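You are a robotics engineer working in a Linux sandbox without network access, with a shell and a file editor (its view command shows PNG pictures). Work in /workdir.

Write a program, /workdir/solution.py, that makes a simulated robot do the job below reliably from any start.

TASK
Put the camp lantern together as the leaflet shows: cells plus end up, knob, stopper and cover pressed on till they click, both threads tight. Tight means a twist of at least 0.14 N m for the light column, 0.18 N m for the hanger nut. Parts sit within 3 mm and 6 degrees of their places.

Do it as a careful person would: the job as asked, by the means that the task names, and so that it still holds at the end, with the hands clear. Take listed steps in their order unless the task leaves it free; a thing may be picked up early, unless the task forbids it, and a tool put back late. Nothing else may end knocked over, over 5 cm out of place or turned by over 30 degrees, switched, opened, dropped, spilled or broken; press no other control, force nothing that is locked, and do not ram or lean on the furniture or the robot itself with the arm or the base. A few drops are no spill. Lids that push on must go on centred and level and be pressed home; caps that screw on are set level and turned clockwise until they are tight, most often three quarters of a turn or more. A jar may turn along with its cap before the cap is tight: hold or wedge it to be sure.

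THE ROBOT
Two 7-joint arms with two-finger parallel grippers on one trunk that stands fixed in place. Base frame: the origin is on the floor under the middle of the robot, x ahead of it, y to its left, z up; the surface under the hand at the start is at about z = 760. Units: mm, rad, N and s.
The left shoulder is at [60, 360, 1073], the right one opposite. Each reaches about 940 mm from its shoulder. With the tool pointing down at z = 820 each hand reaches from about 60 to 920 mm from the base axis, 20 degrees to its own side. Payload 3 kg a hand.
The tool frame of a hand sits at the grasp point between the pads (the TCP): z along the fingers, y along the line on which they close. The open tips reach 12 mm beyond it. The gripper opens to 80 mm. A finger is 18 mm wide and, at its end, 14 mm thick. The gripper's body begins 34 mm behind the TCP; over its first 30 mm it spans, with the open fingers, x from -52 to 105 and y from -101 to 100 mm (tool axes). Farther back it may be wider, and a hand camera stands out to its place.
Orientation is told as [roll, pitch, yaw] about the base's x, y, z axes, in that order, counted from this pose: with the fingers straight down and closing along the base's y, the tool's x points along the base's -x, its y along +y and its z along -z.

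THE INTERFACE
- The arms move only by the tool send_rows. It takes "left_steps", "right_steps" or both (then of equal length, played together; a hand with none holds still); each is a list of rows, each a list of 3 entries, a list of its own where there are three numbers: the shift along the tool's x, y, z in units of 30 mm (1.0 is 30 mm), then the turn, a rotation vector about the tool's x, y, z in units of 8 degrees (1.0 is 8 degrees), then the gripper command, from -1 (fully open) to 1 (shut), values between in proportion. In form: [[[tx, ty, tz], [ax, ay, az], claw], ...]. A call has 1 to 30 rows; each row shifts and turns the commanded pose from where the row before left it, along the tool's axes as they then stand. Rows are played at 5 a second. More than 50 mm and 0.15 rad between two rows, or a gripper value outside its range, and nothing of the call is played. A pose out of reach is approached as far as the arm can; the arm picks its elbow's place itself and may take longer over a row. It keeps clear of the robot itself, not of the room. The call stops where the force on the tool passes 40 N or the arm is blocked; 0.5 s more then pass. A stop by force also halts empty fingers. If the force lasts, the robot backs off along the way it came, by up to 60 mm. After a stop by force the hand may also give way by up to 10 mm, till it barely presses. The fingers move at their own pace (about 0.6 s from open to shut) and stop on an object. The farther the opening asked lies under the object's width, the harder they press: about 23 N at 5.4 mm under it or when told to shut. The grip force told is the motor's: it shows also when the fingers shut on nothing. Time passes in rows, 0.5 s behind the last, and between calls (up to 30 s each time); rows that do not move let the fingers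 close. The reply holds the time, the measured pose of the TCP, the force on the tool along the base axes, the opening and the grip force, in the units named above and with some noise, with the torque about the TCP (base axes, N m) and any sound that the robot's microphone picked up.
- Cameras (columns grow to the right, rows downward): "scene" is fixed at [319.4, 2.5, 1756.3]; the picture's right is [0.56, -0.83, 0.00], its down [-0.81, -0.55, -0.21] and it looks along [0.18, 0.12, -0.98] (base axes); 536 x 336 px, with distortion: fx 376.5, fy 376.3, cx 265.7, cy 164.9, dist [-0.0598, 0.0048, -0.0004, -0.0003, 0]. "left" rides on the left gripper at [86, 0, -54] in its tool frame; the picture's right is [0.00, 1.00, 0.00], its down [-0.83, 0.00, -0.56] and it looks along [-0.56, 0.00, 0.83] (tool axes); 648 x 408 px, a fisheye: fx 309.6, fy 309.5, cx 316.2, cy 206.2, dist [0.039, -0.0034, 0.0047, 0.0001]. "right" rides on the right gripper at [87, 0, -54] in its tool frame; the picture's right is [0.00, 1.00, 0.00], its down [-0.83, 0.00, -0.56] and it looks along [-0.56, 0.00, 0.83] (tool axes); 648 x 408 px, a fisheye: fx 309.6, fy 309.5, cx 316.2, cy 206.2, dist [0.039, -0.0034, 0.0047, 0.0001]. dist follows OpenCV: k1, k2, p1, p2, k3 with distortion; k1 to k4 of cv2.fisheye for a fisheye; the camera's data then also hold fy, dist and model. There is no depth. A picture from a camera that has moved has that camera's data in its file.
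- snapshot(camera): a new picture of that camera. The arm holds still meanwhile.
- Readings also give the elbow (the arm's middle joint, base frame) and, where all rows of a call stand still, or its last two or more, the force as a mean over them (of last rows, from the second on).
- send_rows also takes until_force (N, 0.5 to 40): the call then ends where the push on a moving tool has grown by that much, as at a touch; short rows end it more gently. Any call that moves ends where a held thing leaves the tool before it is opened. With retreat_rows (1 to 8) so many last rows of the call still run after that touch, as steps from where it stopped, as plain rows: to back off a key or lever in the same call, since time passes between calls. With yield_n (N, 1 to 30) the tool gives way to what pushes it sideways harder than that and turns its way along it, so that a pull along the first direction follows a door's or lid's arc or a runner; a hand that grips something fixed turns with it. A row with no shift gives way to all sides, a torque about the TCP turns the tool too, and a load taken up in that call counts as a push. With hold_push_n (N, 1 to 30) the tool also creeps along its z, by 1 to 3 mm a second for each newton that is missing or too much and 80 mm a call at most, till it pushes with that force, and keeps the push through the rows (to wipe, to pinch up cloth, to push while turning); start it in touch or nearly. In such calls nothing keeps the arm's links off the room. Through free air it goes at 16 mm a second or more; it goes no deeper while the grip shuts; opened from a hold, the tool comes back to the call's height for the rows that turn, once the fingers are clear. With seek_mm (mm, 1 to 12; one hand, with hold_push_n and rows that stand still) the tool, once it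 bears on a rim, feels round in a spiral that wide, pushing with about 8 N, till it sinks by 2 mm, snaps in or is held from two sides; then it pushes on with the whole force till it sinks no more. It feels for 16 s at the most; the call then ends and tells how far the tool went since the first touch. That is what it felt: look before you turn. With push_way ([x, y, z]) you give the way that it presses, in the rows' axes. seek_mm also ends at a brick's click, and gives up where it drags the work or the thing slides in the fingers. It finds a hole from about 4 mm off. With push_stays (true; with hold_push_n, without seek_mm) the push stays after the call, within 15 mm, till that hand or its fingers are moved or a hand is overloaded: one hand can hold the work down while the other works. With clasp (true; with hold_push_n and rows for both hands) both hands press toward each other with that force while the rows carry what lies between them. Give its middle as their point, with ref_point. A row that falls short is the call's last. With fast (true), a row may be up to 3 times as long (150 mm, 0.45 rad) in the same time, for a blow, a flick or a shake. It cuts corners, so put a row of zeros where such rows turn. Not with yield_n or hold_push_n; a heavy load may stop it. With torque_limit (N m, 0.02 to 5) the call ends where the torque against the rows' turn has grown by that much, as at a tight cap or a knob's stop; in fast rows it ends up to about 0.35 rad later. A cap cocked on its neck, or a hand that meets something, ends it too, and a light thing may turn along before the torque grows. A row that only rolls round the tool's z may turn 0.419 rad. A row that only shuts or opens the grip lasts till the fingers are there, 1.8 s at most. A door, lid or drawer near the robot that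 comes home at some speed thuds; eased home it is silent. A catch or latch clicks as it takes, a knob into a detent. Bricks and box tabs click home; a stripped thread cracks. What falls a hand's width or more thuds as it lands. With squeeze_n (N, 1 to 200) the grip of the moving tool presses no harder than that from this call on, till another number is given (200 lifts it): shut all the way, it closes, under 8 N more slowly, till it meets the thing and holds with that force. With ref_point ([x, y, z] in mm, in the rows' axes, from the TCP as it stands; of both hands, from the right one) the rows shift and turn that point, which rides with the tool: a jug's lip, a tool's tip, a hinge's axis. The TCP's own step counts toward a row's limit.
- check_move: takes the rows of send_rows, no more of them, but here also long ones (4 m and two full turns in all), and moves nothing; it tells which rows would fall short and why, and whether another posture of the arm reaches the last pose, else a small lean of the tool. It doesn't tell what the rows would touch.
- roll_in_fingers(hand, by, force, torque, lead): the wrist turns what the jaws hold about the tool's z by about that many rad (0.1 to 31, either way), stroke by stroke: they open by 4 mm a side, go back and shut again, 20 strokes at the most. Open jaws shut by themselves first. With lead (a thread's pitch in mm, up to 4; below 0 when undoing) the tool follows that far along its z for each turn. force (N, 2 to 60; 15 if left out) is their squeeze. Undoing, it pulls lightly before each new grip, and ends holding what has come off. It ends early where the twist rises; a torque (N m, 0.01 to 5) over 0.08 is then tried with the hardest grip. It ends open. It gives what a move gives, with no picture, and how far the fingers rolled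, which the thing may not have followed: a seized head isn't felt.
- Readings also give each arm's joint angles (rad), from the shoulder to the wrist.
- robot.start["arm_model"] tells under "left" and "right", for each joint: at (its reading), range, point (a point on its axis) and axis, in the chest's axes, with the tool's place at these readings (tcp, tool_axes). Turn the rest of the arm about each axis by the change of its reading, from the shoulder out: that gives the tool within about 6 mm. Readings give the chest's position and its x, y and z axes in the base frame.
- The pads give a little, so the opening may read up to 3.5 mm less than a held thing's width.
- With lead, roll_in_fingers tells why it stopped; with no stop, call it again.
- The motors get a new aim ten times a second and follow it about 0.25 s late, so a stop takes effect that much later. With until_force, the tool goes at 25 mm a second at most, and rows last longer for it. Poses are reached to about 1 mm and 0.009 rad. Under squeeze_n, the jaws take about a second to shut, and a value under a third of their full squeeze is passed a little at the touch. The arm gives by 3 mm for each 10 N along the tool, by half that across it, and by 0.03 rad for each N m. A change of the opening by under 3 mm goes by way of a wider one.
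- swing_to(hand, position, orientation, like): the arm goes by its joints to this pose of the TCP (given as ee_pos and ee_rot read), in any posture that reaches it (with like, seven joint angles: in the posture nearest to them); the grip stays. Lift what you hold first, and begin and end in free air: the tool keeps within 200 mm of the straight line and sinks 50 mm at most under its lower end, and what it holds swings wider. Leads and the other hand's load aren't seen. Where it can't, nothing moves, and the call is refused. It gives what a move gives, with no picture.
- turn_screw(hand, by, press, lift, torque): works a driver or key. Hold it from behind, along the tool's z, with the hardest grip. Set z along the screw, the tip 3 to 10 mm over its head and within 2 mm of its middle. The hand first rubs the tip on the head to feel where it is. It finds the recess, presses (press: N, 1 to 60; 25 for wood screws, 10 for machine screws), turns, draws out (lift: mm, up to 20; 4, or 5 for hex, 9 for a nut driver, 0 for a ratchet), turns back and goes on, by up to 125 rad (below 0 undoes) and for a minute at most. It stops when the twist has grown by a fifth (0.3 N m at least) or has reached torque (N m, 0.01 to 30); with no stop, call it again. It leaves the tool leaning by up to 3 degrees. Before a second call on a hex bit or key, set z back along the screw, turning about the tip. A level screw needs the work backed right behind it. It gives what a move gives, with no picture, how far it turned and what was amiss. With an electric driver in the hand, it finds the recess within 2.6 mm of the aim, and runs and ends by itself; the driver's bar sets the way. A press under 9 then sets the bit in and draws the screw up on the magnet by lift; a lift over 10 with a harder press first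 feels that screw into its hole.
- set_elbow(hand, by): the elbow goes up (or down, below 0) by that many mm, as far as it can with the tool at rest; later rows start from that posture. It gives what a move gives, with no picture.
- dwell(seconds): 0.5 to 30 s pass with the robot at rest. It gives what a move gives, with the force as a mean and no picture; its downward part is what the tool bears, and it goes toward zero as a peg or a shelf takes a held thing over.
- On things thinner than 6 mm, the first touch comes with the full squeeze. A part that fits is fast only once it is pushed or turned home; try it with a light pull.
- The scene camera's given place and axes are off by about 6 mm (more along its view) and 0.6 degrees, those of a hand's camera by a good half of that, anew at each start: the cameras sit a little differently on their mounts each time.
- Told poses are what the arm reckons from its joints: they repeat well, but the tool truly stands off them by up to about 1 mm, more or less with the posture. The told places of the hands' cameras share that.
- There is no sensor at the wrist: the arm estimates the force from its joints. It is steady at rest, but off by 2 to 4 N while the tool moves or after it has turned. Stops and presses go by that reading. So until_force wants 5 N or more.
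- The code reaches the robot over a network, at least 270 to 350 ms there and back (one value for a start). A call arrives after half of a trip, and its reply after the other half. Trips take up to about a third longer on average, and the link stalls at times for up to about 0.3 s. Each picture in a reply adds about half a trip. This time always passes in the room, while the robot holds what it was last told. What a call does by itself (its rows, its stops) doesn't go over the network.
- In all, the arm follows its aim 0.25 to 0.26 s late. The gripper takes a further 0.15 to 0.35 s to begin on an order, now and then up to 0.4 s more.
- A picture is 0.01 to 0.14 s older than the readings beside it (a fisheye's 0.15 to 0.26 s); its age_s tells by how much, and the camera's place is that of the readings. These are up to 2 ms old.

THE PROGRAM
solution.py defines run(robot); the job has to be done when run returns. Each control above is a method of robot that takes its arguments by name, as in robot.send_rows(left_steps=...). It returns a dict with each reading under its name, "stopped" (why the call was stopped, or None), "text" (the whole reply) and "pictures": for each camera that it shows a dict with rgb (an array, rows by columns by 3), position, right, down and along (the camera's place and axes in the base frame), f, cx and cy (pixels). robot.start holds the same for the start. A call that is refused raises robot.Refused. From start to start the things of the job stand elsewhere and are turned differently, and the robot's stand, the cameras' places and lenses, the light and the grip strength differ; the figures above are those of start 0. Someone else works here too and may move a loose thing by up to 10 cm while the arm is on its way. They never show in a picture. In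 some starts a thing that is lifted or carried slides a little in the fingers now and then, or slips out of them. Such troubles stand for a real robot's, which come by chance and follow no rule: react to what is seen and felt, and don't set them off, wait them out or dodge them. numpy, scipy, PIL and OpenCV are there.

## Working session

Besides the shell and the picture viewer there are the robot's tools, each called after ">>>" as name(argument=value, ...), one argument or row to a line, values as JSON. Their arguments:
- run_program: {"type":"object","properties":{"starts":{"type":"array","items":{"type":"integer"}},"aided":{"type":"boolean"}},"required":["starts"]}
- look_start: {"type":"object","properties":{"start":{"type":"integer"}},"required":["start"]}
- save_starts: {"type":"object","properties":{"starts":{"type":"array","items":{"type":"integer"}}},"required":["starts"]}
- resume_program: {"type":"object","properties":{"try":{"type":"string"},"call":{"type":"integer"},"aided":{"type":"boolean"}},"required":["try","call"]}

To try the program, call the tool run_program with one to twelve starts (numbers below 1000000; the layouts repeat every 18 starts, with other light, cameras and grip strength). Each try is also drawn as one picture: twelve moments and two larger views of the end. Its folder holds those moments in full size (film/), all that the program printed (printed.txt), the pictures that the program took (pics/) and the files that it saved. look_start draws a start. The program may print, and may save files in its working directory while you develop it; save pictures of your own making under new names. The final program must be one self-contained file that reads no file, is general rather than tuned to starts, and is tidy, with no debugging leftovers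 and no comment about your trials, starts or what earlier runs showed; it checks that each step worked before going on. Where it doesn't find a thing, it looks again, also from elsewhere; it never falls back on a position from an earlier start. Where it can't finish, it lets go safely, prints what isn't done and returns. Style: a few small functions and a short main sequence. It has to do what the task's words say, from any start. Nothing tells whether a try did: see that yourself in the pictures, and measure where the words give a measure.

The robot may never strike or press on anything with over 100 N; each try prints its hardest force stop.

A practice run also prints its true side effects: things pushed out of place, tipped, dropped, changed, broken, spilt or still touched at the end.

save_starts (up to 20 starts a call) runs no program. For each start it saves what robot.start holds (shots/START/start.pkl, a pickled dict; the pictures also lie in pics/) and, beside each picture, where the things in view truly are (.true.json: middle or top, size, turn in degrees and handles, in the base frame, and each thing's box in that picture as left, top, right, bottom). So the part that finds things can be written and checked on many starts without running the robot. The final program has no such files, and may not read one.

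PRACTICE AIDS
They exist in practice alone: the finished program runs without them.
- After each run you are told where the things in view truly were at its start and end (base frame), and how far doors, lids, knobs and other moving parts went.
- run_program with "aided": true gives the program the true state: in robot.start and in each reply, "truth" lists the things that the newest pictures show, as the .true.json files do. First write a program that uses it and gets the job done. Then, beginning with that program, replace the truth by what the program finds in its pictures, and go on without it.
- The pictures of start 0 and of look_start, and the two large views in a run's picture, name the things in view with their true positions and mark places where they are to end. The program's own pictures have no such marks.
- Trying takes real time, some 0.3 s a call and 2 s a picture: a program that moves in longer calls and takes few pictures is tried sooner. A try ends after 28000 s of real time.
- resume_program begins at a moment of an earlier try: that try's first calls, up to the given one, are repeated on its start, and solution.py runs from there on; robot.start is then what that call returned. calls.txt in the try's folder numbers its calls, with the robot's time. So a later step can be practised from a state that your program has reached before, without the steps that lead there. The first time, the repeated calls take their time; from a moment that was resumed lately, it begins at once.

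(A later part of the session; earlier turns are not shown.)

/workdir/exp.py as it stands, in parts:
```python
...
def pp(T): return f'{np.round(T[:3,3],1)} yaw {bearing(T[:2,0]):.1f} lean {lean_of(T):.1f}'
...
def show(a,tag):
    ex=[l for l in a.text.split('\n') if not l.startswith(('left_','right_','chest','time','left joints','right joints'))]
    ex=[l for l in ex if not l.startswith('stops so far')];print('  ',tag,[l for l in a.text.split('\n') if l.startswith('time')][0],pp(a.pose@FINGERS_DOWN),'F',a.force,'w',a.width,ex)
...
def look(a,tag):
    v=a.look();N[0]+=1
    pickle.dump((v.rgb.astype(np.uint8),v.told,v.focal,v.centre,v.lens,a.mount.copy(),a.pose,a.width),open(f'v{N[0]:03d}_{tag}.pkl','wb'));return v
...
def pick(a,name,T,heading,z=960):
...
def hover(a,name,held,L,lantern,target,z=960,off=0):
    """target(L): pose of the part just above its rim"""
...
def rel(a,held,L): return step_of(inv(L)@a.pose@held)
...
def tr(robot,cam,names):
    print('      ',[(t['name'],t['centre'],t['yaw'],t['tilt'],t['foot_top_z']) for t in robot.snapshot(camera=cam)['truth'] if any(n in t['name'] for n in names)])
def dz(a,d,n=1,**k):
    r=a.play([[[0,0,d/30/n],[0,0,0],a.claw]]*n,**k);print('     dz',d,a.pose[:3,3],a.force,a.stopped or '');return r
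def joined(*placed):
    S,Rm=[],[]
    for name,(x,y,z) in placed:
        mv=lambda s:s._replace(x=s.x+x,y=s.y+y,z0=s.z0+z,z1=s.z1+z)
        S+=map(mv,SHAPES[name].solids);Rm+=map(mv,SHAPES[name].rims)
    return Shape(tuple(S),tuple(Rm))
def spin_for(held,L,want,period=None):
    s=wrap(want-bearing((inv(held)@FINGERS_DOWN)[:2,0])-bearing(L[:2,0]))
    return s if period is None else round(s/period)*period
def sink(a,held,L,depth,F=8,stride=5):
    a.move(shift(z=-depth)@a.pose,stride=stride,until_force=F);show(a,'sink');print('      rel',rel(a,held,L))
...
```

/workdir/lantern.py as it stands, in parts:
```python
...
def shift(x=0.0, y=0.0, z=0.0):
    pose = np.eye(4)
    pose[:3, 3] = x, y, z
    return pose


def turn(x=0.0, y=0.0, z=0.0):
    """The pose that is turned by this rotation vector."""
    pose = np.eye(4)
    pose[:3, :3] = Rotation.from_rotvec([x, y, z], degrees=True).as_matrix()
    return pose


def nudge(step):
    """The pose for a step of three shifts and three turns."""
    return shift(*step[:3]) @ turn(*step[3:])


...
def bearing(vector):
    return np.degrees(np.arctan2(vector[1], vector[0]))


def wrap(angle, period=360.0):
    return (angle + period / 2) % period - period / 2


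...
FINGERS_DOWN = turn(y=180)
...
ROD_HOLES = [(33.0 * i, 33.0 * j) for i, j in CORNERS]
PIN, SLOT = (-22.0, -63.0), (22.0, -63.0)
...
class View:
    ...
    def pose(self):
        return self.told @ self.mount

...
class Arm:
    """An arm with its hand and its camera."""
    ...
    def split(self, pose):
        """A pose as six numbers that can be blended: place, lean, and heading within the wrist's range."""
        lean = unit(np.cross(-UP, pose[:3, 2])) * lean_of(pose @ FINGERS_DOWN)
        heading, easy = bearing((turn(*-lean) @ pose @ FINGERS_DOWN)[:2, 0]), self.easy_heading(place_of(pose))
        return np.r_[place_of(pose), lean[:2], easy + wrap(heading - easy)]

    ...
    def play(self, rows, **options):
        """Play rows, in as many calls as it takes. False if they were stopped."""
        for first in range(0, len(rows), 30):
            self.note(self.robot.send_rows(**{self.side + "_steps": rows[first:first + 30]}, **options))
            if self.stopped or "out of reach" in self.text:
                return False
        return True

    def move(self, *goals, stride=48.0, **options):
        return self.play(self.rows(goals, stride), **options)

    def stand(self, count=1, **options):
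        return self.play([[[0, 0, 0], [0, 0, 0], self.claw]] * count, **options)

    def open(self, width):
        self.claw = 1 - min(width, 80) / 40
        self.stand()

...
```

```bash
cd /workdir; head -48 runs/020_start1/printed.txt | cut -c1-200
```

```text
   start time: 212.7 [677.7  50.8 943. ] yaw -62.1 lean 1.0 F [ 0.9 -0.8 -0.1] w 59.8 []
   at time: 214.5 [677.3  49.7 869.2] yaw -62.1 lean 0.3 F [ 0.5  1.1 -0.8] w 59.8 []
   shut time: 216.8 [678.1  49.7 869.4] yaw -62.1 lean 0.2 F [ 0.4  0.3 -0.4] w 47.9 []
     dz -2 [678.1  49.8 869.4] [ 1.4 -0.5 -5.2] 
     dz -2 [678.   50.1 870.3] [-0.3  0.3 -6.4] 
     dz -2 [677.7  50.1 873.2] [-0.8  0.6 -5.6] 
     dz -2 [678.1  50.  878. ] [-0.6  0.4 -6.5] 
     dz -2 [678.2  50.2 879. ] [ 0.5  0.9 -6. ] 
     dz -2 [678.1  50.3 881.4] [ 1.   0.2 -6.8] 
     dz -2 [678.2  50.2 883.2] [ 1.4 -0.2 -5.8] 
     dz -2 [678.   50.2 885. ] [ 1.2 -0.5 -5.8] 
     dz -2 [678.   50.4 886.9] [ 1.1  0.1 -6.1] 
       [('lantern base', [691.0, 58.0, 802.0], 118.0, 0, [783.0, 821.0]), ('battery cover', [677.0, 51.0, 850.0], 27.0, 0, [813.0, 886.0])]
     dz 2 [678.2  50.5 885.2] [ 1.5 -0.1 -6.1] 
     dz 2 [678.1  50.3 883.2] [ 1.7  0.3 -5.9] 
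     dz 2 [677.3  49.9 881.3] [ 1.3  0.9 -4.7] 
     dz 2 [677.4  50.  878.9] [ 1.4  0.2 -5. ] 
     dz 2 [677.3  50.  877. ] [ 1.4 -0.1 -4.8] 
     dz 2 [677.4  50.1 874.8] [ 1.  -0.3 -5.5] 
     dz 2 [677.6  50.2 872.2] [ 1.4  0.5 -5.6] 
     dz 2 [677.6  50.3 871.2] [ 0.8  1.2 -5.8] 
     dz 2 [677.5  50.1 869.7] [ 0.5  0.5 -5. ] 
     dz 2 [677.5  50.1 869.7] [ 0.1  1.1 -1.4] 
       [('lantern base', [691.0, 58.0, 785.0], 118.0, 0, [766.0, 804.0]), ('battery cover', [676.0, 50.0, 832.0], 27.0, 0, [796.0, 868.0])]
   push time: 238.9 [677.5  50.1 869.6] yaw -62.1 lean 0.2 F [0.6 0.8 2.1] w 47.9 []
         ['left_ft_torque: [-0.23, 0.21, -0.07]']
   tilt time: 240.4 [677.6  50.1 869.6] yaw -62.1 lean 0.2 F [0.3 1.2 2.3] w 47.9 []
         ['left_ft_torque: [-0.05, -0.03, -0.03]']
   tilt time: 241.8 [677.8  50.1 869.8] yaw -62.1 lean 0.3 F [-0.4  0.9  3.2] w 47.9 []
         ['left_ft_torque: [0.13, -0.26, -0.01]']
   tilt time: 243.2 [677.8  50.1 869.8] yaw -62.1 lean 0.3 F [-0.3  1.   2.9] w 47.9 []
         ['left_ft_torque: [0.12, -0.27, 0.0]']
   tilt time: 244.6 [678.4  50.1 869.9] yaw -62.0 lean 0.5 F [-0.3  1.6  3.9] w 47.9 []
         ['left_ft_torque: [0.19, -0.32, 0.0]']
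   tilt time: 246.0 [679.4  49.9 870.5] yaw -61.9 lean 1.0 F [2.1 2.1 3.9] w 47.9 []
         ['left_ft_torque: [0.24, -0.57, -0.14]']
   tilt time: 247.4 [679.1  50.4 870.8] yaw -62.0 lean 1.0 F [2.9 1.8 4. ] w 47.9 []
         ['left_ft_torque: [0.49, -0.68, -0.27]']
   tilt time: 248.8 [679.5  50.1 871. ] yaw -62.0 lean 1.2 F [2.5 2.2 5.6] w 47.9 []
         ['left_ft_torque: [0.57, -0.88, 0.02]']
   tilt time: 250.2 [680.3  50.5 871.6] yaw -62.0 lean 1.7 F [3.1 1.5 6. ] w 47.9 []
         ['left_ft_torque: [0.5, -0.75, 0.1]']
       [('lantern base', [691.0, 58.0, 787.0], 118.0, 2, [766.0, 808.0]), ('battery cover', [678.0, 50.0, 834.0], 28.0, 2, [797.0, 872.0])]
   twist time: 253.1 [677.   49.5 869.6] yaw -62.1 lean 0.1 F [-0.9 -0.5  4.3] w 47.9 []
         ['left_ft_torque: [-0.22, 0.32, 0.46]']
   twist time: 254.5 [677.5  49.4 869.6] yaw -63.7 lean 0.0 F [ 0.3 -0.8  3.8] w 47.9 []
         ['left_ft_torque: [-0.34, 0.42, 0.1]']
   twist time: 255.9 [677.7  49.4 869.5] yaw -64.4 lean 0.0 F [ 0.6 -0.4  3.8] w 47.9 []
```

```bash
cd /workdir; cat > solution.py <<'E'
import sys; sys.path.insert(0,'/workdir')
from exp import *
def run(robot):
    a=Arm(robot,'left');a.mount[:]=nudge([1.88,-1.18,-0.36,0.07,0.09,-0.06]);a.claw=1
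    show(a,'start')
    a.play([[[0,0,1/30],[0,0,0],1]]*2);show(a,'')
    for k in range(4):
        dz(a,.5)
    tr(robot,'left',('base','column','battery'))
    a.open(30);show(a,'open');a.stand(3);show(a,'open')
    tr(robot,'left',('base','column','battery'))
    a.claw=1;a.stand(5,squeeze_n=6);show(a,'shut')
    for k in range(8):
        a.play([[[0,0,0.1/90],[0,0,30/8/3],1]]*3);show(a,'roll')
    tr(robot,'left',('base','column','battery'))
    a.stand(5,squeeze_n=200);show(a,'shut')
    for k in range(5):
        dz(a,-2.5)
    tr(robot,'left',('base','column','battery'))
E
```

```text
(no output)
```

>>> resume_program(
  try="014_start1",
  call=157,
  aided=true,
)

```text
start 1: the program ran to its end; ended at 266 s after 26 calls; force stops 0; side effects: lantern column is still touched; picture: runs/021_start1/film.png
truly, at the start (base frame, mm): lantern base middle [691.0, 59.0, 785.0], turned 117.0 degrees; purple cell middle [692.0, 347.0, 799.0], turned -90.0 degrees; purple cell middle [692.0, 309.0, 799.0], turned -90.0 degrees; purple cell middle [692.0, 271.0, 799.0], turned -90.0 degrees; purple cell middle [760.0, 161.0, 793.0], turned -78.0 degrees; frosted globe middle [603.0, 209.0, 803.0], turned -120.0 degrees; guard rod middle [692.0, -33.0, 808.0], turned -90.0 degrees; guard rod middle [692.0, -71.0, 808.0], turned -90.0 degrees; guard rod middle [692.0, -109.0, 808.0], turned -90.0 degrees; guard rod middle [692.0, -147.0, 808.0], turned -90.0 degrees; lantern roof middle [543.0, 89.0, 778.0], turned -69.0 degrees; dimmer knob middle [538.0, -201.0, 774.0], turned -105.0 degrees; port stopper middle [458.0, -37.0, 776.0], turned 62.0 degrees; battery cover middle [578.0, 377.0, 802.0], turned 42.0 degrees; light column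 middle [405.0, 119.0, 807.0], turned 42.0 degrees; hanger nut middle [452.0, 65.0, 783.0], turned 12.0 degrees
truly, at the end (base frame, mm): lantern base middle [691.0, 56.0, 797.0], turned 116.0 degrees; frosted globe middle [603.0, 209.0, 803.0], turned -120.0 degrees; guard rod middle [692.0, -33.0, 808.0], turned -92.0 degrees; guard rod middle [692.0, -71.0, 808.0], turned -90.0 degrees; guard rod middle [692.0, -109.0, 808.0], turned -90.0 degrees; guard rod middle [692.0, -147.0, 808.0], turned -90.0 degrees; lantern roof middle [543.0, 89.0, 778.0], turned -69.0 degrees; dimmer knob middle [742.0, 56.0, 809.0], turned -19.0 degrees; port stopper middle [723.0, 96.0, 804.0], turned 116.0 degrees; battery cover middle [676.0, 49.0, 844.0], turned 25.0 degrees; light column middle [676.0, 49.0, 923.0], turned -87.0 degrees; hanger nut middle [452.0, 65.0, 783.0], turned 12.0 degrees; beige kit board middle [582.0, 100.0, 771.0], turned -90.0 degrees; tip-end screw middle [789.0, 51.0, 767.0], turned -92.0 degrees; cross bit middle [790.0, 76.0, 766.0], turned -92.0 degrees; pocket pry bar middle [791.0, 100.0, 764.0], turned -92.0 degrees
tart time: 231.8 [677.5  49.9 931.8] yaw 50.2 lean 0.6 F [ 0.2  1.4 -1.7] w 18.9 []
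    time: 233.1 [677.5  49.8 930.5] yaw 50.2 lean 0.6 F [-0.1  0.9 -1.8] w 18.9 []
     dz 0.5 [677.8  50.3 928.4] [ 0.   2.6 -3.3] 
     dz 0.5 [677.1  50.3 928.6] [ 0.7  4.  -5.1] 
     dz 0.5 [677.6  49.9 928.6] [ 0.1  5.  -2.4] 
     dz 0.5 [677.5  49.8 928.6] [-0.1  5.1 -2.7] 
       [('lantern base', [691.0, 58.0, 785.0], 118.0, 0, [766.0, 805.0]), ('battery cover', [677.0, 50.0, 832.0], 28.0, 0, [796.0, 869.0]), ('light column', [677.0, 50.0, 912.0], 153.0, 0, [865.0, 959.0])]
   open time: 238.9 [677.5  49.7 928.4] yaw 50.3 lean 0.4 F [-0.4  1.4 -2.7] w 29.7 []
   open time: 240.4 [677.5  49.8 928.4] yaw 50.3 lean 0.4 F [ 0.   1.8 -2.5] w 29.7 []
       [('lantern base', [690.0, 58.0, 785.0], 118.0, 0, [766.0, 804.0]), ('battery cover', [676.0, 50.0, 832.0], 28.0, 0, [796.0, 868.0]), ('light column', [676.0, 50.0, 912.0], 153.0, 0, [865.0, 959.0])]
   shut time: 244.8 [677.2  50.1 928.3] yaw 50.3 lean 0.4 F [-1.6  3.2 -2.4] w 19.6 []
   roll time: 246.2 [677.3  50.  928.2] yaw 20.3 lean 0.5 F [-0.4  1.6 -2.2] w 19.6 []
   roll time: 247.7 [677.3  50.1 928.1] yaw -10.1 lean 0.6 F [-0.2  3.  -2.2] w 19.6 []
   roll time: 249.1 [677.1  50.4 928. ] yaw -39.9 lean 0.5 F [-0.6  1.9 -0.6] w 19.6 []
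   roll time: 250.5 [677.6  50.2 927.9] yaw -69.8 lean 0.4 F [ 1.7  0.4 -0.8] w 19.6 []
   roll time: 251.9 [677.5  50.3 927.8] yaw -99.8 lean 0.5 F [ 1.5 -1.  -0.5] w 19.6 []
   roll time: 254.0 [677.5  50.3 927.7] yaw -129.8 lean 0.5 F [ 1.2 -0.6 -0.8] w 19.6 []
   roll time: 255.4 [677.7  49.3 927.8] yaw -159.7 lean 0.6 F [ 0.8 -1.2 -0.5] w 19.6 []
   roll time: 256.8 [677.6  49.1 927.8] yaw 170.3 lean 0.6 F [ 0.7 -1.8 -0.1] w 19.6 []
       [('lantern base', [692.0, 56.0, 785.0], 116.0, 0, [766.0, 804.0]), ('battery cover', [677.0, 49.0, 832.0], 26.0, 0, [796.0, 869.0]), ('light column', [677.0, 49.0, 911.0], -87.0, 0, [864.0, 958.0])]
   shut time: 259.1 [677.5  49.3 927.9] yaw 170.3 lean 0.5 F [ 0.9 -1.4 -0.6] w 18.9 []
     dz -2.5 [677.3  50.1 928.6] [ 1.3  0.  -4.1] 
     dz -2.5 [677.4  50.1 932.1] [ 1.5 -0.7 -6.8] 
     dz -2.5 [677.5  50.3 936.4] [ 1.5 -0.5 -7.3] 
     dz -2.5 [677.4  50.3 938.4] [ 1.4 -1.2 -7.3] 
     dz -2.5 [676.8  50.  940.2] [ 1.6 -1.9 -7.1] 
       [('lantern base', [691.0, 56.0, 797.0], 116.0, 0, [778.0, 816.0]), ('battery cover', [676.0, 49.0, 844.0], 25.0, 0, [808.0, 880.0]), ('light column', [676.0, 49.0, 923.0], -87.0, 0, [876.0, 970.0])]
```

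```bash
cd /workdir; cat > solution.py <<'E'
import sys; sys.path.insert(0,'/workdir')
from exp import *
def run(robot):
    a=Arm(robot,'left');a.mount[:]=nudge([1.88,-1.18,-0.36,0.07,0.09,-0.06]);a.claw=1
    def tq(): print('        ',[l for l in a.text.split('\n') if 'left_ft_torque' in l])
    a.play([[[0,0,1/30],[0,0,0],1]]*2)
    for k in range(4):
        dz(a,.5)
    a.open(30);show(a,'open');G=a.pose.copy()
    a.move(shift(z=50)@G);a.claw=1;a.stand(2);a.move(shift(z=44)@G);show(a,'above')
    for k in range(12):
        dz(a,1.5)
        if a.force[2]>14: break
    tr(robot,'left',('base','column','battery'))
    a.move(shift(z=50)@G);a.open(30);a.move(G,stride=15);a.claw=1;a.stand(3);show(a,'shut');tq()
    for k in range(8):
        a.play([[[0,.7/30,0],[0,0,0],1]]*1+[[[0,0,0],[0,0,0],1]]*2);show(a,'side');tq()
    tr(robot,'left',('base','column','battery'))
    a.play([[[0,-5.6/30,0],[0,0,0],1]])
    for k in range(10):
        dz(a,1.5);tq()
        if a.force[2]>14: break
    tr(robot,'left',('base','column','battery'))
    for k in range(5):
        dz(a,-5)
    tr(robot,'left',('base','column','battery'))
E
```

```text
(no output)
```

>>> resume_program(
  try="014_start1",
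  call=157,
  aided=true,
)

```text
start 1: the program ran to its end; ended at 281 s after 44 calls; force stops 0; side effects: lantern column is still touched; picture: runs/022_start1/film.png
truly, at the start (base frame, mm): lantern base middle [691.0, 59.0, 785.0], turned 117.0 degrees; purple cell middle [692.0, 347.0, 799.0], turned -90.0 degrees; purple cell middle [692.0, 309.0, 799.0], turned -90.0 degrees; purple cell middle [692.0, 271.0, 799.0], turned -90.0 degrees; purple cell middle [760.0, 161.0, 793.0], turned -78.0 degrees; frosted globe middle [603.0, 209.0, 803.0], turned -120.0 degrees; guard rod middle [692.0, -33.0, 808.0], turned -90.0 degrees; guard rod middle [692.0, -71.0, 808.0], turned -90.0 degrees; guard rod middle [692.0, -109.0, 808.0], turned -90.0 degrees; guard rod middle [692.0, -147.0, 808.0], turned -90.0 degrees; lantern roof middle [543.0, 89.0, 778.0], turned -69.0 degrees; dimmer knob middle [538.0, -201.0, 774.0], turned -105.0 degrees; port stopper middle [458.0, -37.0, 776.0], turned 62.0 degrees; battery cover middle [578.0, 377.0, 802.0], turned 42.0 degrees; light column middle [405.0, 119.0, 807.0], turned 42.0 degrees; hanger nut middle [452.0, 65.0, 783.0], turned 12.0 degrees
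truly, at the end (base frame, mm): lantern base middle [690.0, 61.0, 785.0], turned 120.0 degrees; frosted globe middle [603.0, 209.0, 803.0], turned -120.0 degrees; guard rod middle [692.0, -33.0, 808.0], turned -92.0 degrees; guard rod middle [692.0, -71.0, 808.0], turned -90.0 degrees; guard rod middle [692.0, -109.0, 808.0], turned -90.0 degrees; guard rod middle [692.0, -147.0, 808.0], turned -90.0 degrees; lantern roof middle [543.0, 89.0, 778.0], turned -69.0 degrees; battery cover middle [676.0, 52.0, 847.0], turned 30.0 degrees; light column middle [676.0, 52.0, 927.0], turned 153.0 degrees; hanger nut middle [452.0, 65.0, 783.0], turned 12.0 degrees; beige kit board middle [582.0, 100.0, 771.0], turned -90.0 degrees; pocket pry bar middle [791.0, 100.0, 764.0], turned -92.0 degrees; pry bar cover plate middle [791.0, 112.0, 768.0], turned -92.0 degrees; lantern leaflet middle [915.0, 100.0, 893.0], turned -90.0 degrees; cross screwdriver middle [754.0, -285.0, 771.0], turned 3.0 degrees; flat screwdriver middle [759.0, -335.0, 771.0], turned -2.0 degrees
 lean 0.5 F [ 0.9 -1.6  0.9] w 18.9 []
         ['left_ft_torque: [-0.15, -0.13, 0.11]']
   side time: 258.8 [675.8  50.6 925.7] yaw 50.2 lean 0.5 F [ 1.1 -1.5  0.5] w 18.9 []
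         ['left_ft_torque: [-0.2, -0.13, 0.11]']
   side time: 260.2 [675.5  51.3 925.7] yaw 50.2 lean 0.5 F [ 2.2 -2.3  0.4] w 18.9 []
         ['left_ft_torque: [-0.3, -0.02, 0.09]']
   side time: 261.6 [674.8  51.7 926.1] yaw 50.2 lean 0.7 F [ 3.5 -1.9 -1. ] w 18.9 []
         ['left_ft_torque: [-0.3, -0.06, 0.07]']
   side time: 263.0 [674.7  51.7 926.1] yaw 50.2 lean 0.7 F [ 3.5 -1.9 -1.1] w 18.9 []
         ['left_ft_torque: [-0.26, -0.01, 0.05]']
   side time: 264.4 [674.1  51.9 926.1] yaw 50.2 lean 0.7 F [ 4.3 -1.6 -1.3] w 18.9 []
         ['left_ft_torque: [-0.4, -0.02, 0.0]']
   side time: 265.8 [673.9  52.3 926.3] yaw 50.2 lean 0.7 F [ 4.4 -1.8 -1.7] w 18.9 []
         ['left_ft_torque: [-0.36, -0.13, -0.07]']
   side time: 267.2 [673.8  54.2 926.4] yaw 50.4 lean 0.7 F [ 5.1 -0.8 -0.6] w 18.9 []
         ['left_ft_torque: [-0.37, -0.28, 0.08]']
       [('lantern base', [690.0, 61.0, 785.0], 120.0, 0, [766.0, 805.0]), ('battery cover', [675.0, 54.0, 833.0], 30.0, 1, [796.0, 869.0]), ('light column', [674.0, 55.0, 912.0], 153.0, 1, [865.0, 960.0])]
     dz 1.5 [675.7  51.9 925.6] [-1.3  2.8  3.6] 
         ['left_ft_torque: [-0.3, 0.18, 0.12]']
     dz 1.5 [675.7  51.9 925.5] [-2.5  3.7  6.9] 
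         ['left_ft_torque: [-0.25, 0.25, 0.18]']
     dz 1.5 [675.8  51.9 925.5] [-3.2  3.9  8.7] 
         ['left_ft_torque: [-0.25, 0.21, 0.14]']
     dz 1.5 [675.8  51.8 925.5] [-4.5  4.7 12.1] 
         ['left_ft_torque: [-0.25, 0.24, 0.17]']
     dz 1.5 [675.9  51.8 925.5] [-5.2  5.  13.6] 
         ['left_ft_torque: [-0.22, 0.19, 0.16]']
     dz 1.5 [676.   51.7 925.5] [-6.4  5.5 17.3] 
         ['left_ft_torque: [-0.18, 0.16, 0.19]']
       [('lantern base', [690.0, 61.0, 785.0], 120.0, 0, [766.0, 804.0]), ('battery cover', [676.0, 52.0, 832.0], 30.0, 0, [796.0, 868.0]), ('light column', [676.0, 52.0, 912.0], 153.0, 0, [865.0, 959.0])]
     dz -5 [676.1  51.7 925.5] [-3.7  4.1  8.4] 
     dz -5 [676.2  51.6 925.6] [-0.8  2.7 -0.6] 
     dz -5 [676.3  51.  929.9] [-1.   3.  -4.7] 
     dz -5 [676.4  50.9 935.3] [-0.7  1.7 -4.9] 
     dz -5 [676.2  51.3 940.3] [-0.1  1.4 -3.5] 
       [('lantern base', [690.0, 61.0, 785.0], 120.0, 0, [766.0, 804.0]), ('battery cover', [676.0, 52.0, 847.0], 30.0, 0, [811.0, 883.0]), ('light column', [676.0, 52.0, 927.0], 153.0, 0, [880.0, 974.0])]
```

```bash
cd /workdir; cat runs/022_start1/printed.txt | cut -c1-200 | head -40
```

```text
     dz 0.5 [677.8  50.3 928.4] [ 0.   2.6 -3.3] 
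     dz 0.5 [677.1  50.3 928.6] [ 0.7  4.  -5.1] 
     dz 0.5 [677.6  49.9 928.6] [ 0.1  5.  -2.4] 
     dz 0.5 [677.5  49.8 928.6] [-0.1  5.1 -2.7] 
   open time: 238.5 [677.4  49.6 928.5] yaw 50.3 lean 0.4 F [-0.1  1.9 -2.7] w 29.7 []
   above time: 242.4 [677.9  49.3 972.8] yaw 50.3 lean 0.4 F [ 0.6  2.1 -3.3] w 0.0 []
     dz 1.5 [677.8  49.1 972.3] [-0.4  2.3 -0.1] 
     dz 1.5 [677.8  49.  972.3] [-1.4  2.6  2. ] 
     dz 1.5 [677.9  49.  972.3] [-2.2  3.2  3.6] 
      *** 246.4 heard: pop ['stopped', 'text', 'time', 'heard', 'truth', 'pictures']
     dz 1.5 [677.9  49.  972. ] [-0.5  1.9  7.2] 
     dz 1.5 [677.9  49.  972. ] [-1.1  2.3  9.1] 
     dz 1.5 [678.   48.9 972. ] [-2.2  2.8 12.6] 
     dz 1.5 [678.   48.9 972. ] [-2.6  3.  14.3] 
       [('lantern base', [691.0, 58.0, 785.0], 118.0, 0, [766.0, 804.0]), ('battery cover', [677.0, 50.0, 832.0], 28.0, 0, [796.0, 868.0]), ('light column', [677.0, 50.0, 912.0], 153.0, 0, [865.0, 959
   shut time: 256.0 [676.   50.3 925.7] yaw 50.3 lean 0.5 F [-0.3  0.2  0.8] w 18.9 []
         ['left_ft_torque: [-0.22, -0.08, 0.01]']
   side time: 257.4 [675.9  50.5 925.7] yaw 50.3 lean 0.5 F [ 0.9 -1.6  0.9] w 18.9 []
         ['left_ft_torque: [-0.15, -0.13, 0.11]']
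   side time: 258.8 [675.8  50.6 925.7] yaw 50.2 lean 0.5 F [ 1.1 -1.5  0.5] w 18.9 []
         ['left_ft_torque: [-0.2, -0.13, 0.11]']
   side time: 260.2 [675.5  51.3 925.7] yaw 50.2 lean 0.5 F [ 2.2 -2.3  0.4] w 18.9 []
         ['left_ft_torque: [-0.3, -0.02, 0.09]']
   side time: 261.6 [674.8  51.7 926.1] yaw 50.2 lean 0.7 F [ 3.5 -1.9 -1. ] w 18.9 []
         ['left_ft_torque: [-0.3, -0.06, 0.07]']
   side time: 263.0 [674.7  51.7 926.1] yaw 50.2 lean 0.7 F [ 3.5 -1.9 -1.1] w 18.9 []
         ['left_ft_torque: [-0.26, -0.01, 0.05]']
   side time: 264.4 [674.1  51.9 926.1] yaw 50.2 lean 0.7 F [ 4.3 -1.6 -1.3] w 18.9 []
         ['left_ft_torque: [-0.4, -0.02, 0.0]']
   side time: 265.8 [673.9  52.3 926.3] yaw 50.2 lean 0.7 F [ 4.4 -1.8 -1.7] w 18.9 []
         ['left_ft_torque: [-0.36, -0.13, -0.07]']
   side time: 267.2 [673.8  54.2 926.4] yaw 50.4 lean 0.7 F [ 5.1 -0.8 -0.6] w 18.9 []
         ['left_ft_torque: [-0.37, -0.28, 0.08]']
       [('lantern base', [690.0, 61.0, 785.0], 120.0, 0, [766.0, 805.0]), ('battery cover', [675.0, 54.0, 833.0], 30.0, 1, [796.0, 869.0]), ('light column', [674.0, 55.0, 912.0], 153.0, 1, [865.0, 960
     dz 1.5 [675.7  51.9 925.6] [-1.3  2.8  3.6] 
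         ['left_ft_torque: [-0.3, 0.18, 0.12]']
     dz 1.5 [675.7  51.9 925.5] [-2.5  3.7  6.9] 
         ['left_ft_torque: [-0.25, 0.25, 0.18]']
     dz 1.5 [675.8  51.9 925.5] [-3.2  3.9  8.7] 
         ['left_ft_torque: [-0.25, 0.21, 0.14]']
```

```bash
cd /workdir
cat > solution.py <<'E'
import sys; sys.path.insert(0,'/workdir')
from exp import *
def run(robot):
    a=Arm(robot,'left');a.mount[:]=nudge([1.88,-1.18,-0.36,0.07,0.09,-0.06]);a.claw=1
    b=Arm(robot,'right');b.mount[:]=nudge([0.02,-1.7,-0.41,-0.4,0.14,-0.04])
    L=shift(677.4,49.5,766.5)@turn(z=118);placed=[('base',(0,0,0)),('knob',(*PIN,22)),('stopper',(*SLOT,14.7)),('cover',(0,0,30))]
    a.stand(2,squeeze_n=4);show(a,'weak')
    a.play([[[0,0,1/30],[0,0,0],1]]*4);show(a,'in');a.stand(2);show(a,'in')
    def roll(d): 
        n=int(abs(d)/23.9)+1;a.play([[[0,0,0],[0,0,d/n/8],a.claw]]*n)
    for k in range(6):
        a.open(30);
        if k: roll(-250)
        look(a,'stroke');tr(robot,'left',('base','column'))
        a.claw=1;a.stand(1,squeeze_n=22);roll(250);show(a,'rolled');print([l for l in a.text.split('\n') if 'left_ft_torque' in l])
    a.open(30);roll(-250);look(a,'stroke');tr(robot,'left',('base','column'))
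    a.stand(1,squeeze_n=200)
    a.move(shift(z=70)@a.pose,stride=25);placed.append(('column',(0,0,94.3)))
    held=pick(a,'globe',shift(603,209,766),lambda T:-60,z=990)
    spin=spin_for(held,L,-60)
    held,L=hover(a,'globe',held,L,joined(*placed),lambda L:L@shift(0,0,190)@turn(z=spin),z=1050,off=0)
    a.move(L@shift(0,0,108)@turn(z=spin)@inv(held),stride=10,until_force=6);show(a,'above');print('      rel',rel(a,held,L));look(a,'globeabove')
    sink(a,held,L,26,7,3);look(a,'globein')
    a.open(70);show(a,'open');a.move(shift(z=70)@a.pose,stride=25);look(a,'globeafter');tr(robot,'left',('base','globe'))
    a.move(shift(350,450,1050)@FINGERS_DOWN)
    placed.append(('globe',(0,0,88)))
    for at,c in zip(ROD_HOLES,[(692,-147,766),(692,-109,766),(692,-71,766),(692,-33,766)]):
        held=pick(b,'rod',shift(*c),lambda T:90)
        b.move(shift(z=30)@b.pose,stride=20)
        radial=bearing(L[:2,:2]@at);want=radial if abs(wrap(radial-80))<90 else radial+180
        spin=spin_for(held,L,want)
        held,L=hover(b,'rod',held,L,joined(*placed),lambda L:L@shift(*at,88)@turn(z=spin),z=1060)
        sink(b,held,L,25,7,3);z=rel(b,held,L)[2];look(b,'rodin')
        b.open(18);show(b,'open');b.move(shift(z=70)@b.pose,stride=25);look(b,'rodafter');placed.append(('rod',(*at,z)))
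    tr(robot,'right',('base','rod'))
    b.move(shift(z=10)@b.pose)
E
```

```text
(no output)
```

>>> resume_program(
  try="014_start1",
  call=157,
  aided=true,
)

```text
start 1: the program ran to its end; ended at 441 s after 139 calls; force stops 0; side effects: none; picture: runs/023_start1/film.png
truly, at the start (base frame, mm): lantern base middle [691.0, 59.0, 785.0], turned 117.0 degrees; purple cell middle [692.0, 347.0, 799.0], turned -90.0 degrees; purple cell middle [692.0, 309.0, 799.0], turned -90.0 degrees; purple cell middle [692.0, 271.0, 799.0], turned -90.0 degrees; purple cell middle [760.0, 161.0, 793.0], turned -78.0 degrees; frosted globe middle [603.0, 209.0, 803.0], turned -120.0 degrees; guard rod middle [692.0, -33.0, 808.0], turned -90.0 degrees; guard rod middle [692.0, -71.0, 808.0], turned -90.0 degrees; guard rod middle [692.0, -109.0, 808.0], turned -90.0 degrees; guard rod middle [692.0, -147.0, 808.0], turned -90.0 degrees; lantern roof middle [543.0, 89.0, 778.0], turned -69.0 degrees; dimmer knob middle [538.0, -201.0, 774.0], turned -105.0 degrees; port stopper middle [458.0, -37.0, 776.0], turned 62.0 degrees; battery cover middle [578.0, 377.0, 802.0], turned 42.0 degrees; light column middle [405.0, 119.0, 807.0], turned 42.0 degrees; hanger nut middle [452.0, 65.0, 783.0], turned 12.0 degrees
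truly, at the end (base frame, mm): lantern base middle [694.0, 44.0, 785.0], turned 62.0 degrees; frosted globe middle [679.0, 51.0, 891.0], turned -120.0 degrees; guard rod middle [713.0, 134.0, 771.0], turned -28.0 degrees; guard rod middle [795.0, -38.0, 765.0], turned -152.0 degrees; guard rod middle [646.0, -32.0, 771.0], turned -28.0 degrees; guard rod middle [661.0, 149.0, 771.0], turned -12.0 degrees; lantern roof middle [543.0, 89.0, 778.0], turned -69.0 degrees; dimmer knob middle [725.0, 2.0, 797.0], turned -98.0 degrees; port stopper middle [745.0, 41.0, 792.0], turned 63.0 degrees; battery cover middle [679.0, 51.0, 832.0], turned -28.0 degrees; light column middle [679.0, 51.0, 907.0], turned 97.0 degrees; hanger nut middle [452.0, 65.0, 783.0], turned 12.0 degrees; pry bar cover plate middle [791.0, 112.0, 768.0], turned -92.0 degrees; cross bit middle [790.0, 76.0, 766.0], turned -92.0 degrees; flat bit middle [791.0, 110.0, 766.0], turned -92.0 degrees; beige kit board middle [582.0, 100.0, 771.0], turned -90.0 degrees
 F [-0.3  0.7  0.5] w 24.1 []
   shut time: 399.5 [692.  -71.  844.6] yaw 89.7 lean 0.3 F [-0.5 -0.5  0.1] w 9.1 []
   hover time: 406.1 [723.1  38.  948.4] yaw 163.7 lean 0.7 F [-0.1 -0.4 -0.2] w 8.8 []
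held [ 0.38  0.16  0.14 -0.1  -0.51  0.  ] 0.8534918411357982 74
lantern [678.7  50.3 766.5] yaw 118.5 lean 0.1 [-0.36  0.25  0.19  0.02  0.04 -0.19] 0.22549110534440972 1019
   near time: 407.9 [722.5  38.  935.9] yaw 163.7 lean 1.0 F [ 0.1 -0.7  1.6] w 8.8 []
     off [ 0.41  0.37  2.5   0.07 -0.09  0.18]
     off [-0.25 -0.2   2.1  -0.21  0.2   0.17]
     off [-0.13  0.06  1.3   0.13 -0.15 -0.34]
   sink time: 411.5 [722.7  37.4 932.9] yaw 163.2 lean 0.9 F [-0.1 -1.4 -0.3] w 8.8 ["stopped in row 4 (right hand): the force on the tool changed by as much as was asked; the commanded pose now lies on the row's line, as far along as the tool got"]
      rel [-32.9  -32.86  87.5    0.12  -0.21 -45.07]
   open time: 413.3 [722.7  37.3 932.9] yaw 163.2 lean 0.9 F [-0.1 -1.3 -0.5] w 17.8 []
rod at [691.4 -33.9 766.3] yaw -0.0 lean 0.1 0.6587388201237276
   at grip time: 423.7 [692.  -33.9 845.6] yaw 90.1 lean 0.2 F [-0.2 -0.3  0.9] w 24.1 []
   shut time: 425.1 [691.7 -33.6 845.6] yaw 90.1 lean 0.2 F [-0.5 -1.6  0.5] w 8.8 []
   hover time: 430.7 [692.6  96.3 950.7] yaw 73.2 lean 0.3 F [ 0.3 -0.6  0.3] w 8.8 []
held [ 0.2   0.33  0.15 -0.11  0.24  0.  ] 0.24200726217414076 74
lantern [678.4  50.1 766.1] yaw 118.0 lean 0.1 [-0.04  0.42 -0.36  0.02  0.01 -0.51] 0.44769659826005276 671
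   near time: 432.4 [692.5  95.  934.5] yaw 73.2 lean 0.2 F [-1.3 -0.8  1. ] w 8.8 []
     off [ 0.07 -0.56  1.05 -0.04  0.03  0.16]
     off [-0.99  0.48  2.56 -0.04  0.03  0.16]
     off [ 0.29 -0.59  0.85 -0.04  0.03  0.16]
   sink time: 435.9 [692.7  95.  933.8] yaw 73.2 lean 0.2 F [ 0.3 -0.4 -0.3] w 8.8 ["stopped in row 3 (right hand): the force on the tool changed by as much as was asked; the commanded pose now lies on the row's line, as far along as the tool got"]
      rel [  32.47  -32.83   88.35    0.01    0.06 -134.97]
      *** 437.8 heard: thud 
   open time: 437.8 [692.7  95.1 933.8] yaw 72.7 lean 0.3 F [ 0.5  0.3 -0.1] w 17.8 ['heard: thud']
       [('lantern base', [694.0, 44.0, 785.0], 62.0, 0, [766.0, 804.0]), ('guard rod', [713.0, 134.0, 771.0], -28.0, 90, [765.0, 777.0]), ('guard rod', [795.0, -38.0, 765.0], -152.0, 90, [758.0, 772.0]), ('guard rod', [646.0, -32.0, 771.0], -28.0, 90, [765.0, 777.0]), ('guard rod', [661.0, 149.0, 771.0], -12.0, 90, [764.0, 778.0])]
```

```bash
cd /workdir; cat runs/023_start1/printed.txt | cut -c1-250 | head -90
```

```text
   weak time: 233.1 [677.5  49.9 931.7] yaw 50.2 lean 0.6 F [ 0.   1.  -1.7] w 19.6 []
   in time: 235.2 [677.2  50.4 928.5] yaw 50.2 lean 0.7 F [ 0.7  4.5 -2.5] w 19.6 []
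   in time: 236.4 [677.1  50.3 928.5] yaw 50.2 lean 0.8 F [ 1.   4.9 -2.5] w 19.6 []
       [('lantern base', [691.0, 57.0, 785.0], 118.0, 0, [766.0, 804.0]), ('light column', [677.0, 50.0, 912.0], 153.0, 0, [865.0, 959.0])]
   rolled time: 243.3 [677.9  50.1 927.5] yaw 160.2 lean 0.5 F [ 1.6  0.2 -0.4] w 19.2 []
['left_ft_torque: [0.38, -0.17, -0.05]']
       [('lantern base', [691.0, 57.0, 785.0], 117.0, 0, [766.0, 804.0]), ('light column', [677.0, 50.0, 911.0], -97.0, 0, [864.0, 958.0])]
   rolled time: 254.0 [676.5  49.8 927.6] yaw 160.3 lean 0.6 F [ 2.1 -0.9 -1.7] w 19.2 []
['left_ft_torque: [0.31, -0.24, -0.08]']
       [('lantern base', [691.0, 57.0, 785.0], 118.0, 0, [766.0, 804.0]), ('light column', [676.0, 50.0, 910.0], 13.0, 0, [863.0, 957.0])]
   rolled time: 265.7 [677.2  49.8 927.2] yaw 160.4 lean 0.7 F [ 2.  -0.7 -1.9] w 19.2 []
['left_ft_torque: [0.42, -0.15, -0.07]']
       [('lantern base', [692.0, 57.0, 785.0], 116.0, 0, [766.0, 804.0]), ('light column', [677.0, 50.0, 909.0], 124.0, 0, [862.0, 956.0])]
   rolled time: 276.7 [677.4  49.5 927.4] yaw 160.1 lean 0.5 F [-0.2 -3.   0.4] w 19.2 []
['left_ft_torque: [0.5, -0.27, 0.18]']
       [('lantern base', [691.0, 55.0, 785.0], 114.0, 0, [766.0, 804.0]), ('light column', [676.0, 49.0, 908.0], -126.0, 0, [861.0, 955.0])]
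      *** 287.3 heard: pop ['stopped', 'text', 'time', 'heard', 'truth', 'pictures']
   rolled time: 287.3 [677.5  50.3 929. ] yaw 160.3 lean 0.7 F [2.6 0.5 1.9] w 19.2 ['heard: pop']
['left_ft_torque: [0.47, -0.02, 0.0]']
       [('lantern base', [694.0, 44.0, 785.0], 62.0, 0, [766.0, 804.0]), ('light column', [679.0, 51.0, 908.0], 97.0, 0, [861.0, 955.0])]
   rolled time: 298.2 [677.2  50.1 928.8] yaw 160.3 lean 0.6 F [ 1.4 -0.4  1. ] w 19.2 []
['left_ft_torque: [0.56, -0.42, 0.22]']
       [('lantern base', [694.0, 44.0, 785.0], 62.0, 0, [766.0, 804.0]), ('light column', [680.0, 51.0, 908.0], 97.0, 0, [861.0, 955.0])]
globe at [603.6 208.  765.4] yaw 0.0 lean 0.1 0.7920343220395302
   at grip time: 314.8 [603.3 208.5 836.7] yaw -60.0 lean 0.2 F [-0.6  0.2 -0.4] w 71.0 []
   shut time: 316.7 [603.3 208.6 836.9] yaw -60.0 lean 0.1 F [ 0.   0.1 -0.1] w 56.3 []
   hover time: 320.7 [ 678.2   51.5 1044. ] yaw -60.0 lean 0.3 F [ 0.5  0.5 -0.2] w 56.3 []
held [-0.   -0.22 -0.37 -0.2   0.35  0.  ] 0.7818740512598161 258
lantern [677.8  50.2 766.5] yaw 117.8 lean 0.0 [ 0.4  -0.67  0.03 -0.03 -0.01 -0.18] 0.27732753505318913 818
   near time: 322.5 [ 676.9   50.4 1031.4] yaw -60.0 lean 0.3 F [-0.4 -0.1 -0.3] w 56.3 []
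     off [-0.29 -0.13  3.75  0.08 -0.21  0.19]
     off [ 0.71  0.47  0.95  0.08 -0.21  0.19]
     off [-0.69 -0.32  1.15 -0.15  0.19 -0.33]
   above time: 328.6 [677.9  50.  946. ] yaw -60.1 lean 0.1 F [-0.5 -0.1 -0.6] w 56.3 []
      rel [  -0.68   -0.12  108.35    0.05   -0.09 -117.89]
      *** 331.8 heard: snap 
   sink time: 331.8 [678.9  50.8 925.4] yaw -60.1 lean 0.3 F [2.9 1.  0.7] w 56.3 ['heard: snap', "stopped in row 9 (left hand): the force on the tool changed by as much as was asked; the commanded pose now lies on the row's line, as far along as the
      rel [  -0.44   -1.65   87.75   -0.08   -0.33 -117.89]
   open time: 333.7 [677.9  50.  925.4] yaw -60.1 lean 0.3 F [ 0.5 -0.3 -0.3] w 70.3 []
       [('lantern base', [693.0, 44.0, 785.0], 62.0, 0, [766.0, 804.0]), ('frosted globe', [679.0, 51.0, 891.0], -120.0, 0, [854.0, 928.0])]
rod at [ 691.9 -147.4  765.4] yaw 0.0 lean 0.2 0.7340107647684851
   at grip time: 349.4 [ 692.1 -148.   844.7] yaw 89.7 lean 0.1 F [-0.6 -1.2  0.7] w 24.1 []
   shut time: 350.8 [ 691.9 -147.8  844.2] yaw 89.7 lean 0.1 F [-0.4 -1.5  0.1] w 9.1 []
   hover time: 357.4 [633.4  64.5 948.3] yaw 162.8 lean 0.5 F [-0.3 -1.3 -1.7] w 9.1 []
held [ 0.24 -0.11  0.2  -0.07  0.73  0.  ] 0.6127386620595447 74
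lantern [678.5  50.3 766.2] yaw 118.8 lean 0.0 [-0.24 -0.67 -0.35  0.06  0.03  1.  ] 0.4459060693200518 559
   near time: 359.1 [633.2  63.6 936.1] yaw 163.8 lean 0.9 F [-0.4 -0.6 -0.8] w 9.1 []
     off [-0.33  0.87  2.88  0.21  0.07 -0.01]
     off [-0.55  0.62  1.68  0.21  0.12 -0.13]
     off [ 0.42 -0.65  1.58 -0.19 -0.28  0.5 ]
   sink time: 362.6 [634.4  63.7 932.5] yaw 164.2 lean 0.4 F [1.  0.1 0.7] w 9.1 ["stopped in row 4 (right hand): the force on the tool changed by as much as was asked; the commanded pose now lies on the row's line, as far along as the tool got"]
      rel [ 32.83  32.02  87.28  -0.29  -0.19 -44.27]
      *** 364.5 heard: thud 
   open time: 364.5 [634.4  63.6 932.4] yaw 164.2 lean 0.3 F [ 0.7 -0.1  1.2] w 17.8 ['heard: thud']
rod at [ 692.2 -109.7  765.9] yaw 0.0 lean 0.3 0.7119706503839957
   at grip time: 374.6 [ 691.8 -109.4  845.2] yaw 90.0 lean 0.2 F [ 0.1 -0.2  2.3] w 23.8 []
   shut time: 376.1 [ 691.7 -109.4  845.4] yaw 90.0 lean 0.2 F [ 0.2 -0.4  2.6] w 8.8 []
   hover time: 381.6 [665.    6.2 948. ] yaw 74.1 lean 0.3 F [ 0.3 -0.4  0.1] w 8.8 []
held [-0.08  0.25 -0.17  0.02 -0.52  0.  ] 0.8138133907640303 74
lantern [678.8  50.8 766.3] yaw 118.7 lean 0.1 [ 0.32 -0.47  0.08  0.04 -0.04 -0.11] 0.2424331850108461 767
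   near time: 383.3 [666.7   6.  937.4] yaw 73.6 lean 1.2 F [0.  0.2 1.9] w 8.8 []
     off [ 0.5  -0.86  3.74 -0.44 -0.01 -0.15]
     off [-0.53  1.14  1.44  0.24 -0.01 -0.15]
     off [ 0.3  -0.25  1.54 -0.04  0.27  0.36]
   sink time: 386.6 [666.7   6.  933.4] yaw 74.1 lean 0.9 F [-0.1 -1.1  0.8] w 8.8 ["stopped in row 2 (right hand): the force on the tool changed by as much as was asked; the commanded pose now lies on the row's line, as far along as the tool got"]
      rel [ -33.3    33.14   87.74    0.3     0.19 -134.64]
      *** 388.8 heard: thud 
   open time: 388.8 [666.7   6.1 933.4] yaw 74.1 lean 0.9 F [ 0.  -0.7  0.9] w 17.8 ['heard: thud']
rod at [692.  -70.6 765.7] yaw -0.0 lean 0.8 0.7141965793238746
   at grip time: 398.1 [691.7 -70.4 844.8] yaw 89.7 lean 0.3 F [-0.3  0.7  0.5] w 24.1 []
   shut time: 399.5 [692.  -71.  844.6] yaw 89.7 lean 0.3 F [-0.5 -0.5  0.1] w 9.1 []
   hover time: 406.1 [723.1  38.  948.4] yaw 163.7 lean 0.7 F [-0.1 -0.4 -0.2] w 8.8 []
held [ 0.38  0.16  0.14 -0.1  -0.51  0.  ] 0.8534918411357982 74
lantern [678.7  50.3 766.5] yaw 118.5 lean 0.1 [-0.36  0.25  0.19  0.02  0.04 -0.19] 0.22549110534440972 1019
   near time: 407.9 [722.5  38.  935.9] yaw 163.7 lean 1.0 F [ 0.1 -0.7  1.6] w 8.8 []
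     off [ 0.41  0.37  2.5   0.07 -0.09  0.18]
     off [-0.25 -0.2   2.1  -0.21  0.2   0.17]
     off [-0.13  0.06  1.3   0.13 -0.15 -0.34]
   sink time: 411.5 [722.7  37.4 932.9] yaw 163.2 lean 0.9 F [-0.1 -1.4 -0.3] w 8.8 ["stopped in row 4 (right hand): the force on the tool changed by as much as was asked; the commanded pose now lies on the row's line, as far along as the tool got"]
      rel [-32.9  -32.86  87.5    0.12  -0.21 -45.07]
   open time: 413.3 [722.7  37.3 932.9] yaw 163.2 lean 0.9 F [-0.1 -1.3 -0.5] w 17.8 []
rod at [691.4 -33.9 766.3] yaw -0.0 lean 0.1 0.6587388201237276
   at grip time: 423.7 [692.  -33.9 845.6] yaw 90.1 lean 0.2 F [-0.2 -0.3  0.9] w 24.1 []
   shut time: 425.1 [691.7 -33.6 845.6] yaw 90.1 lean 0.2 F [-0.5 -1.6  0.5] w 8.8 []
   hover time: 430.7 [692.6  96.3 950.7] yaw 73.2 lean 0.3 F [ 0.3 -0.6  0.3] w 8.8 []
held [ 0.2   0.33  0.15 -0.11  0.24  0.  ] 0.24200726217414076 74
lantern [678.4  50.1 766.1] yaw 118.0 lean 0.1 [-0.04  0.42 -0.36  0.02  0.01 -0.51] 0.44769659826005276 671
   near time: 432.4 [692.5  95.  934.5] yaw 73.2 lean 0.2 F [-1.3 -0.8  1. ] w 8.8 []
     off [ 0.07 -0.56  1.05 -0.04  0.03  0.16]
     off [-0.99  0.48  2.56 -0.04  0.03  0.16]
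```

```bash
cd /workdir; cat > solution.py <<'E'
import sys; sys.path.insert(0,'/workdir')
from exp import *
def run(robot):
    a=Arm(robot,'left');a.mount[:]=nudge([1.88,-1.18,-0.36,0.07,0.09,-0.06]);a.claw=1-60/40
    G=shift(677.5,50.3,868.8)@turn(z=-62)@FINGERS_DOWN
    def tq(): return [l for l in a.text.split('\n') if 'left_ft_torque' in l][0][15:]
    def go(row,tag):
        a.play([row]+[[[0,0,0],[0,0,0],1]]*2);print(tag,pp(a.pose@FINGERS_DOWN),a.force,tq());return 'pop' in a.text
    a.move(shift(z=40)@G,G,stride=20)
    a.claw=1;a.stand(3);go([[0,0,0],[0,0,0],1],'shut')
    for name,row,n in (('tilt',[[0,0,0],[.5/8,0,0],1],9),('twist',[[0,0,0],[0,0,.7/8],1],7),('side',[[1.2/30,0,0],[0,0,0],1],8),('press',[[0,0,1.5/30],[0,0,0],1],5)):
        popped=go([[0,0,14/30],[0,0,0],1],'press')
        for k in range(n):
            if popped: break
            popped=go(row,name)
        tr(robot,'left',('base','battery'))
        a.move(shift(z=.5)@G);a.move(shift(z=6)@G);print('lifted',a.pose[2,3],a.force);a.move(G,stride=3)
        go([[0,0,4/30],[0,0,0],1],'reseat');go([[0,0,-4/30],[0,0,0],1],'relax')
E
```

```text
(no output)
```

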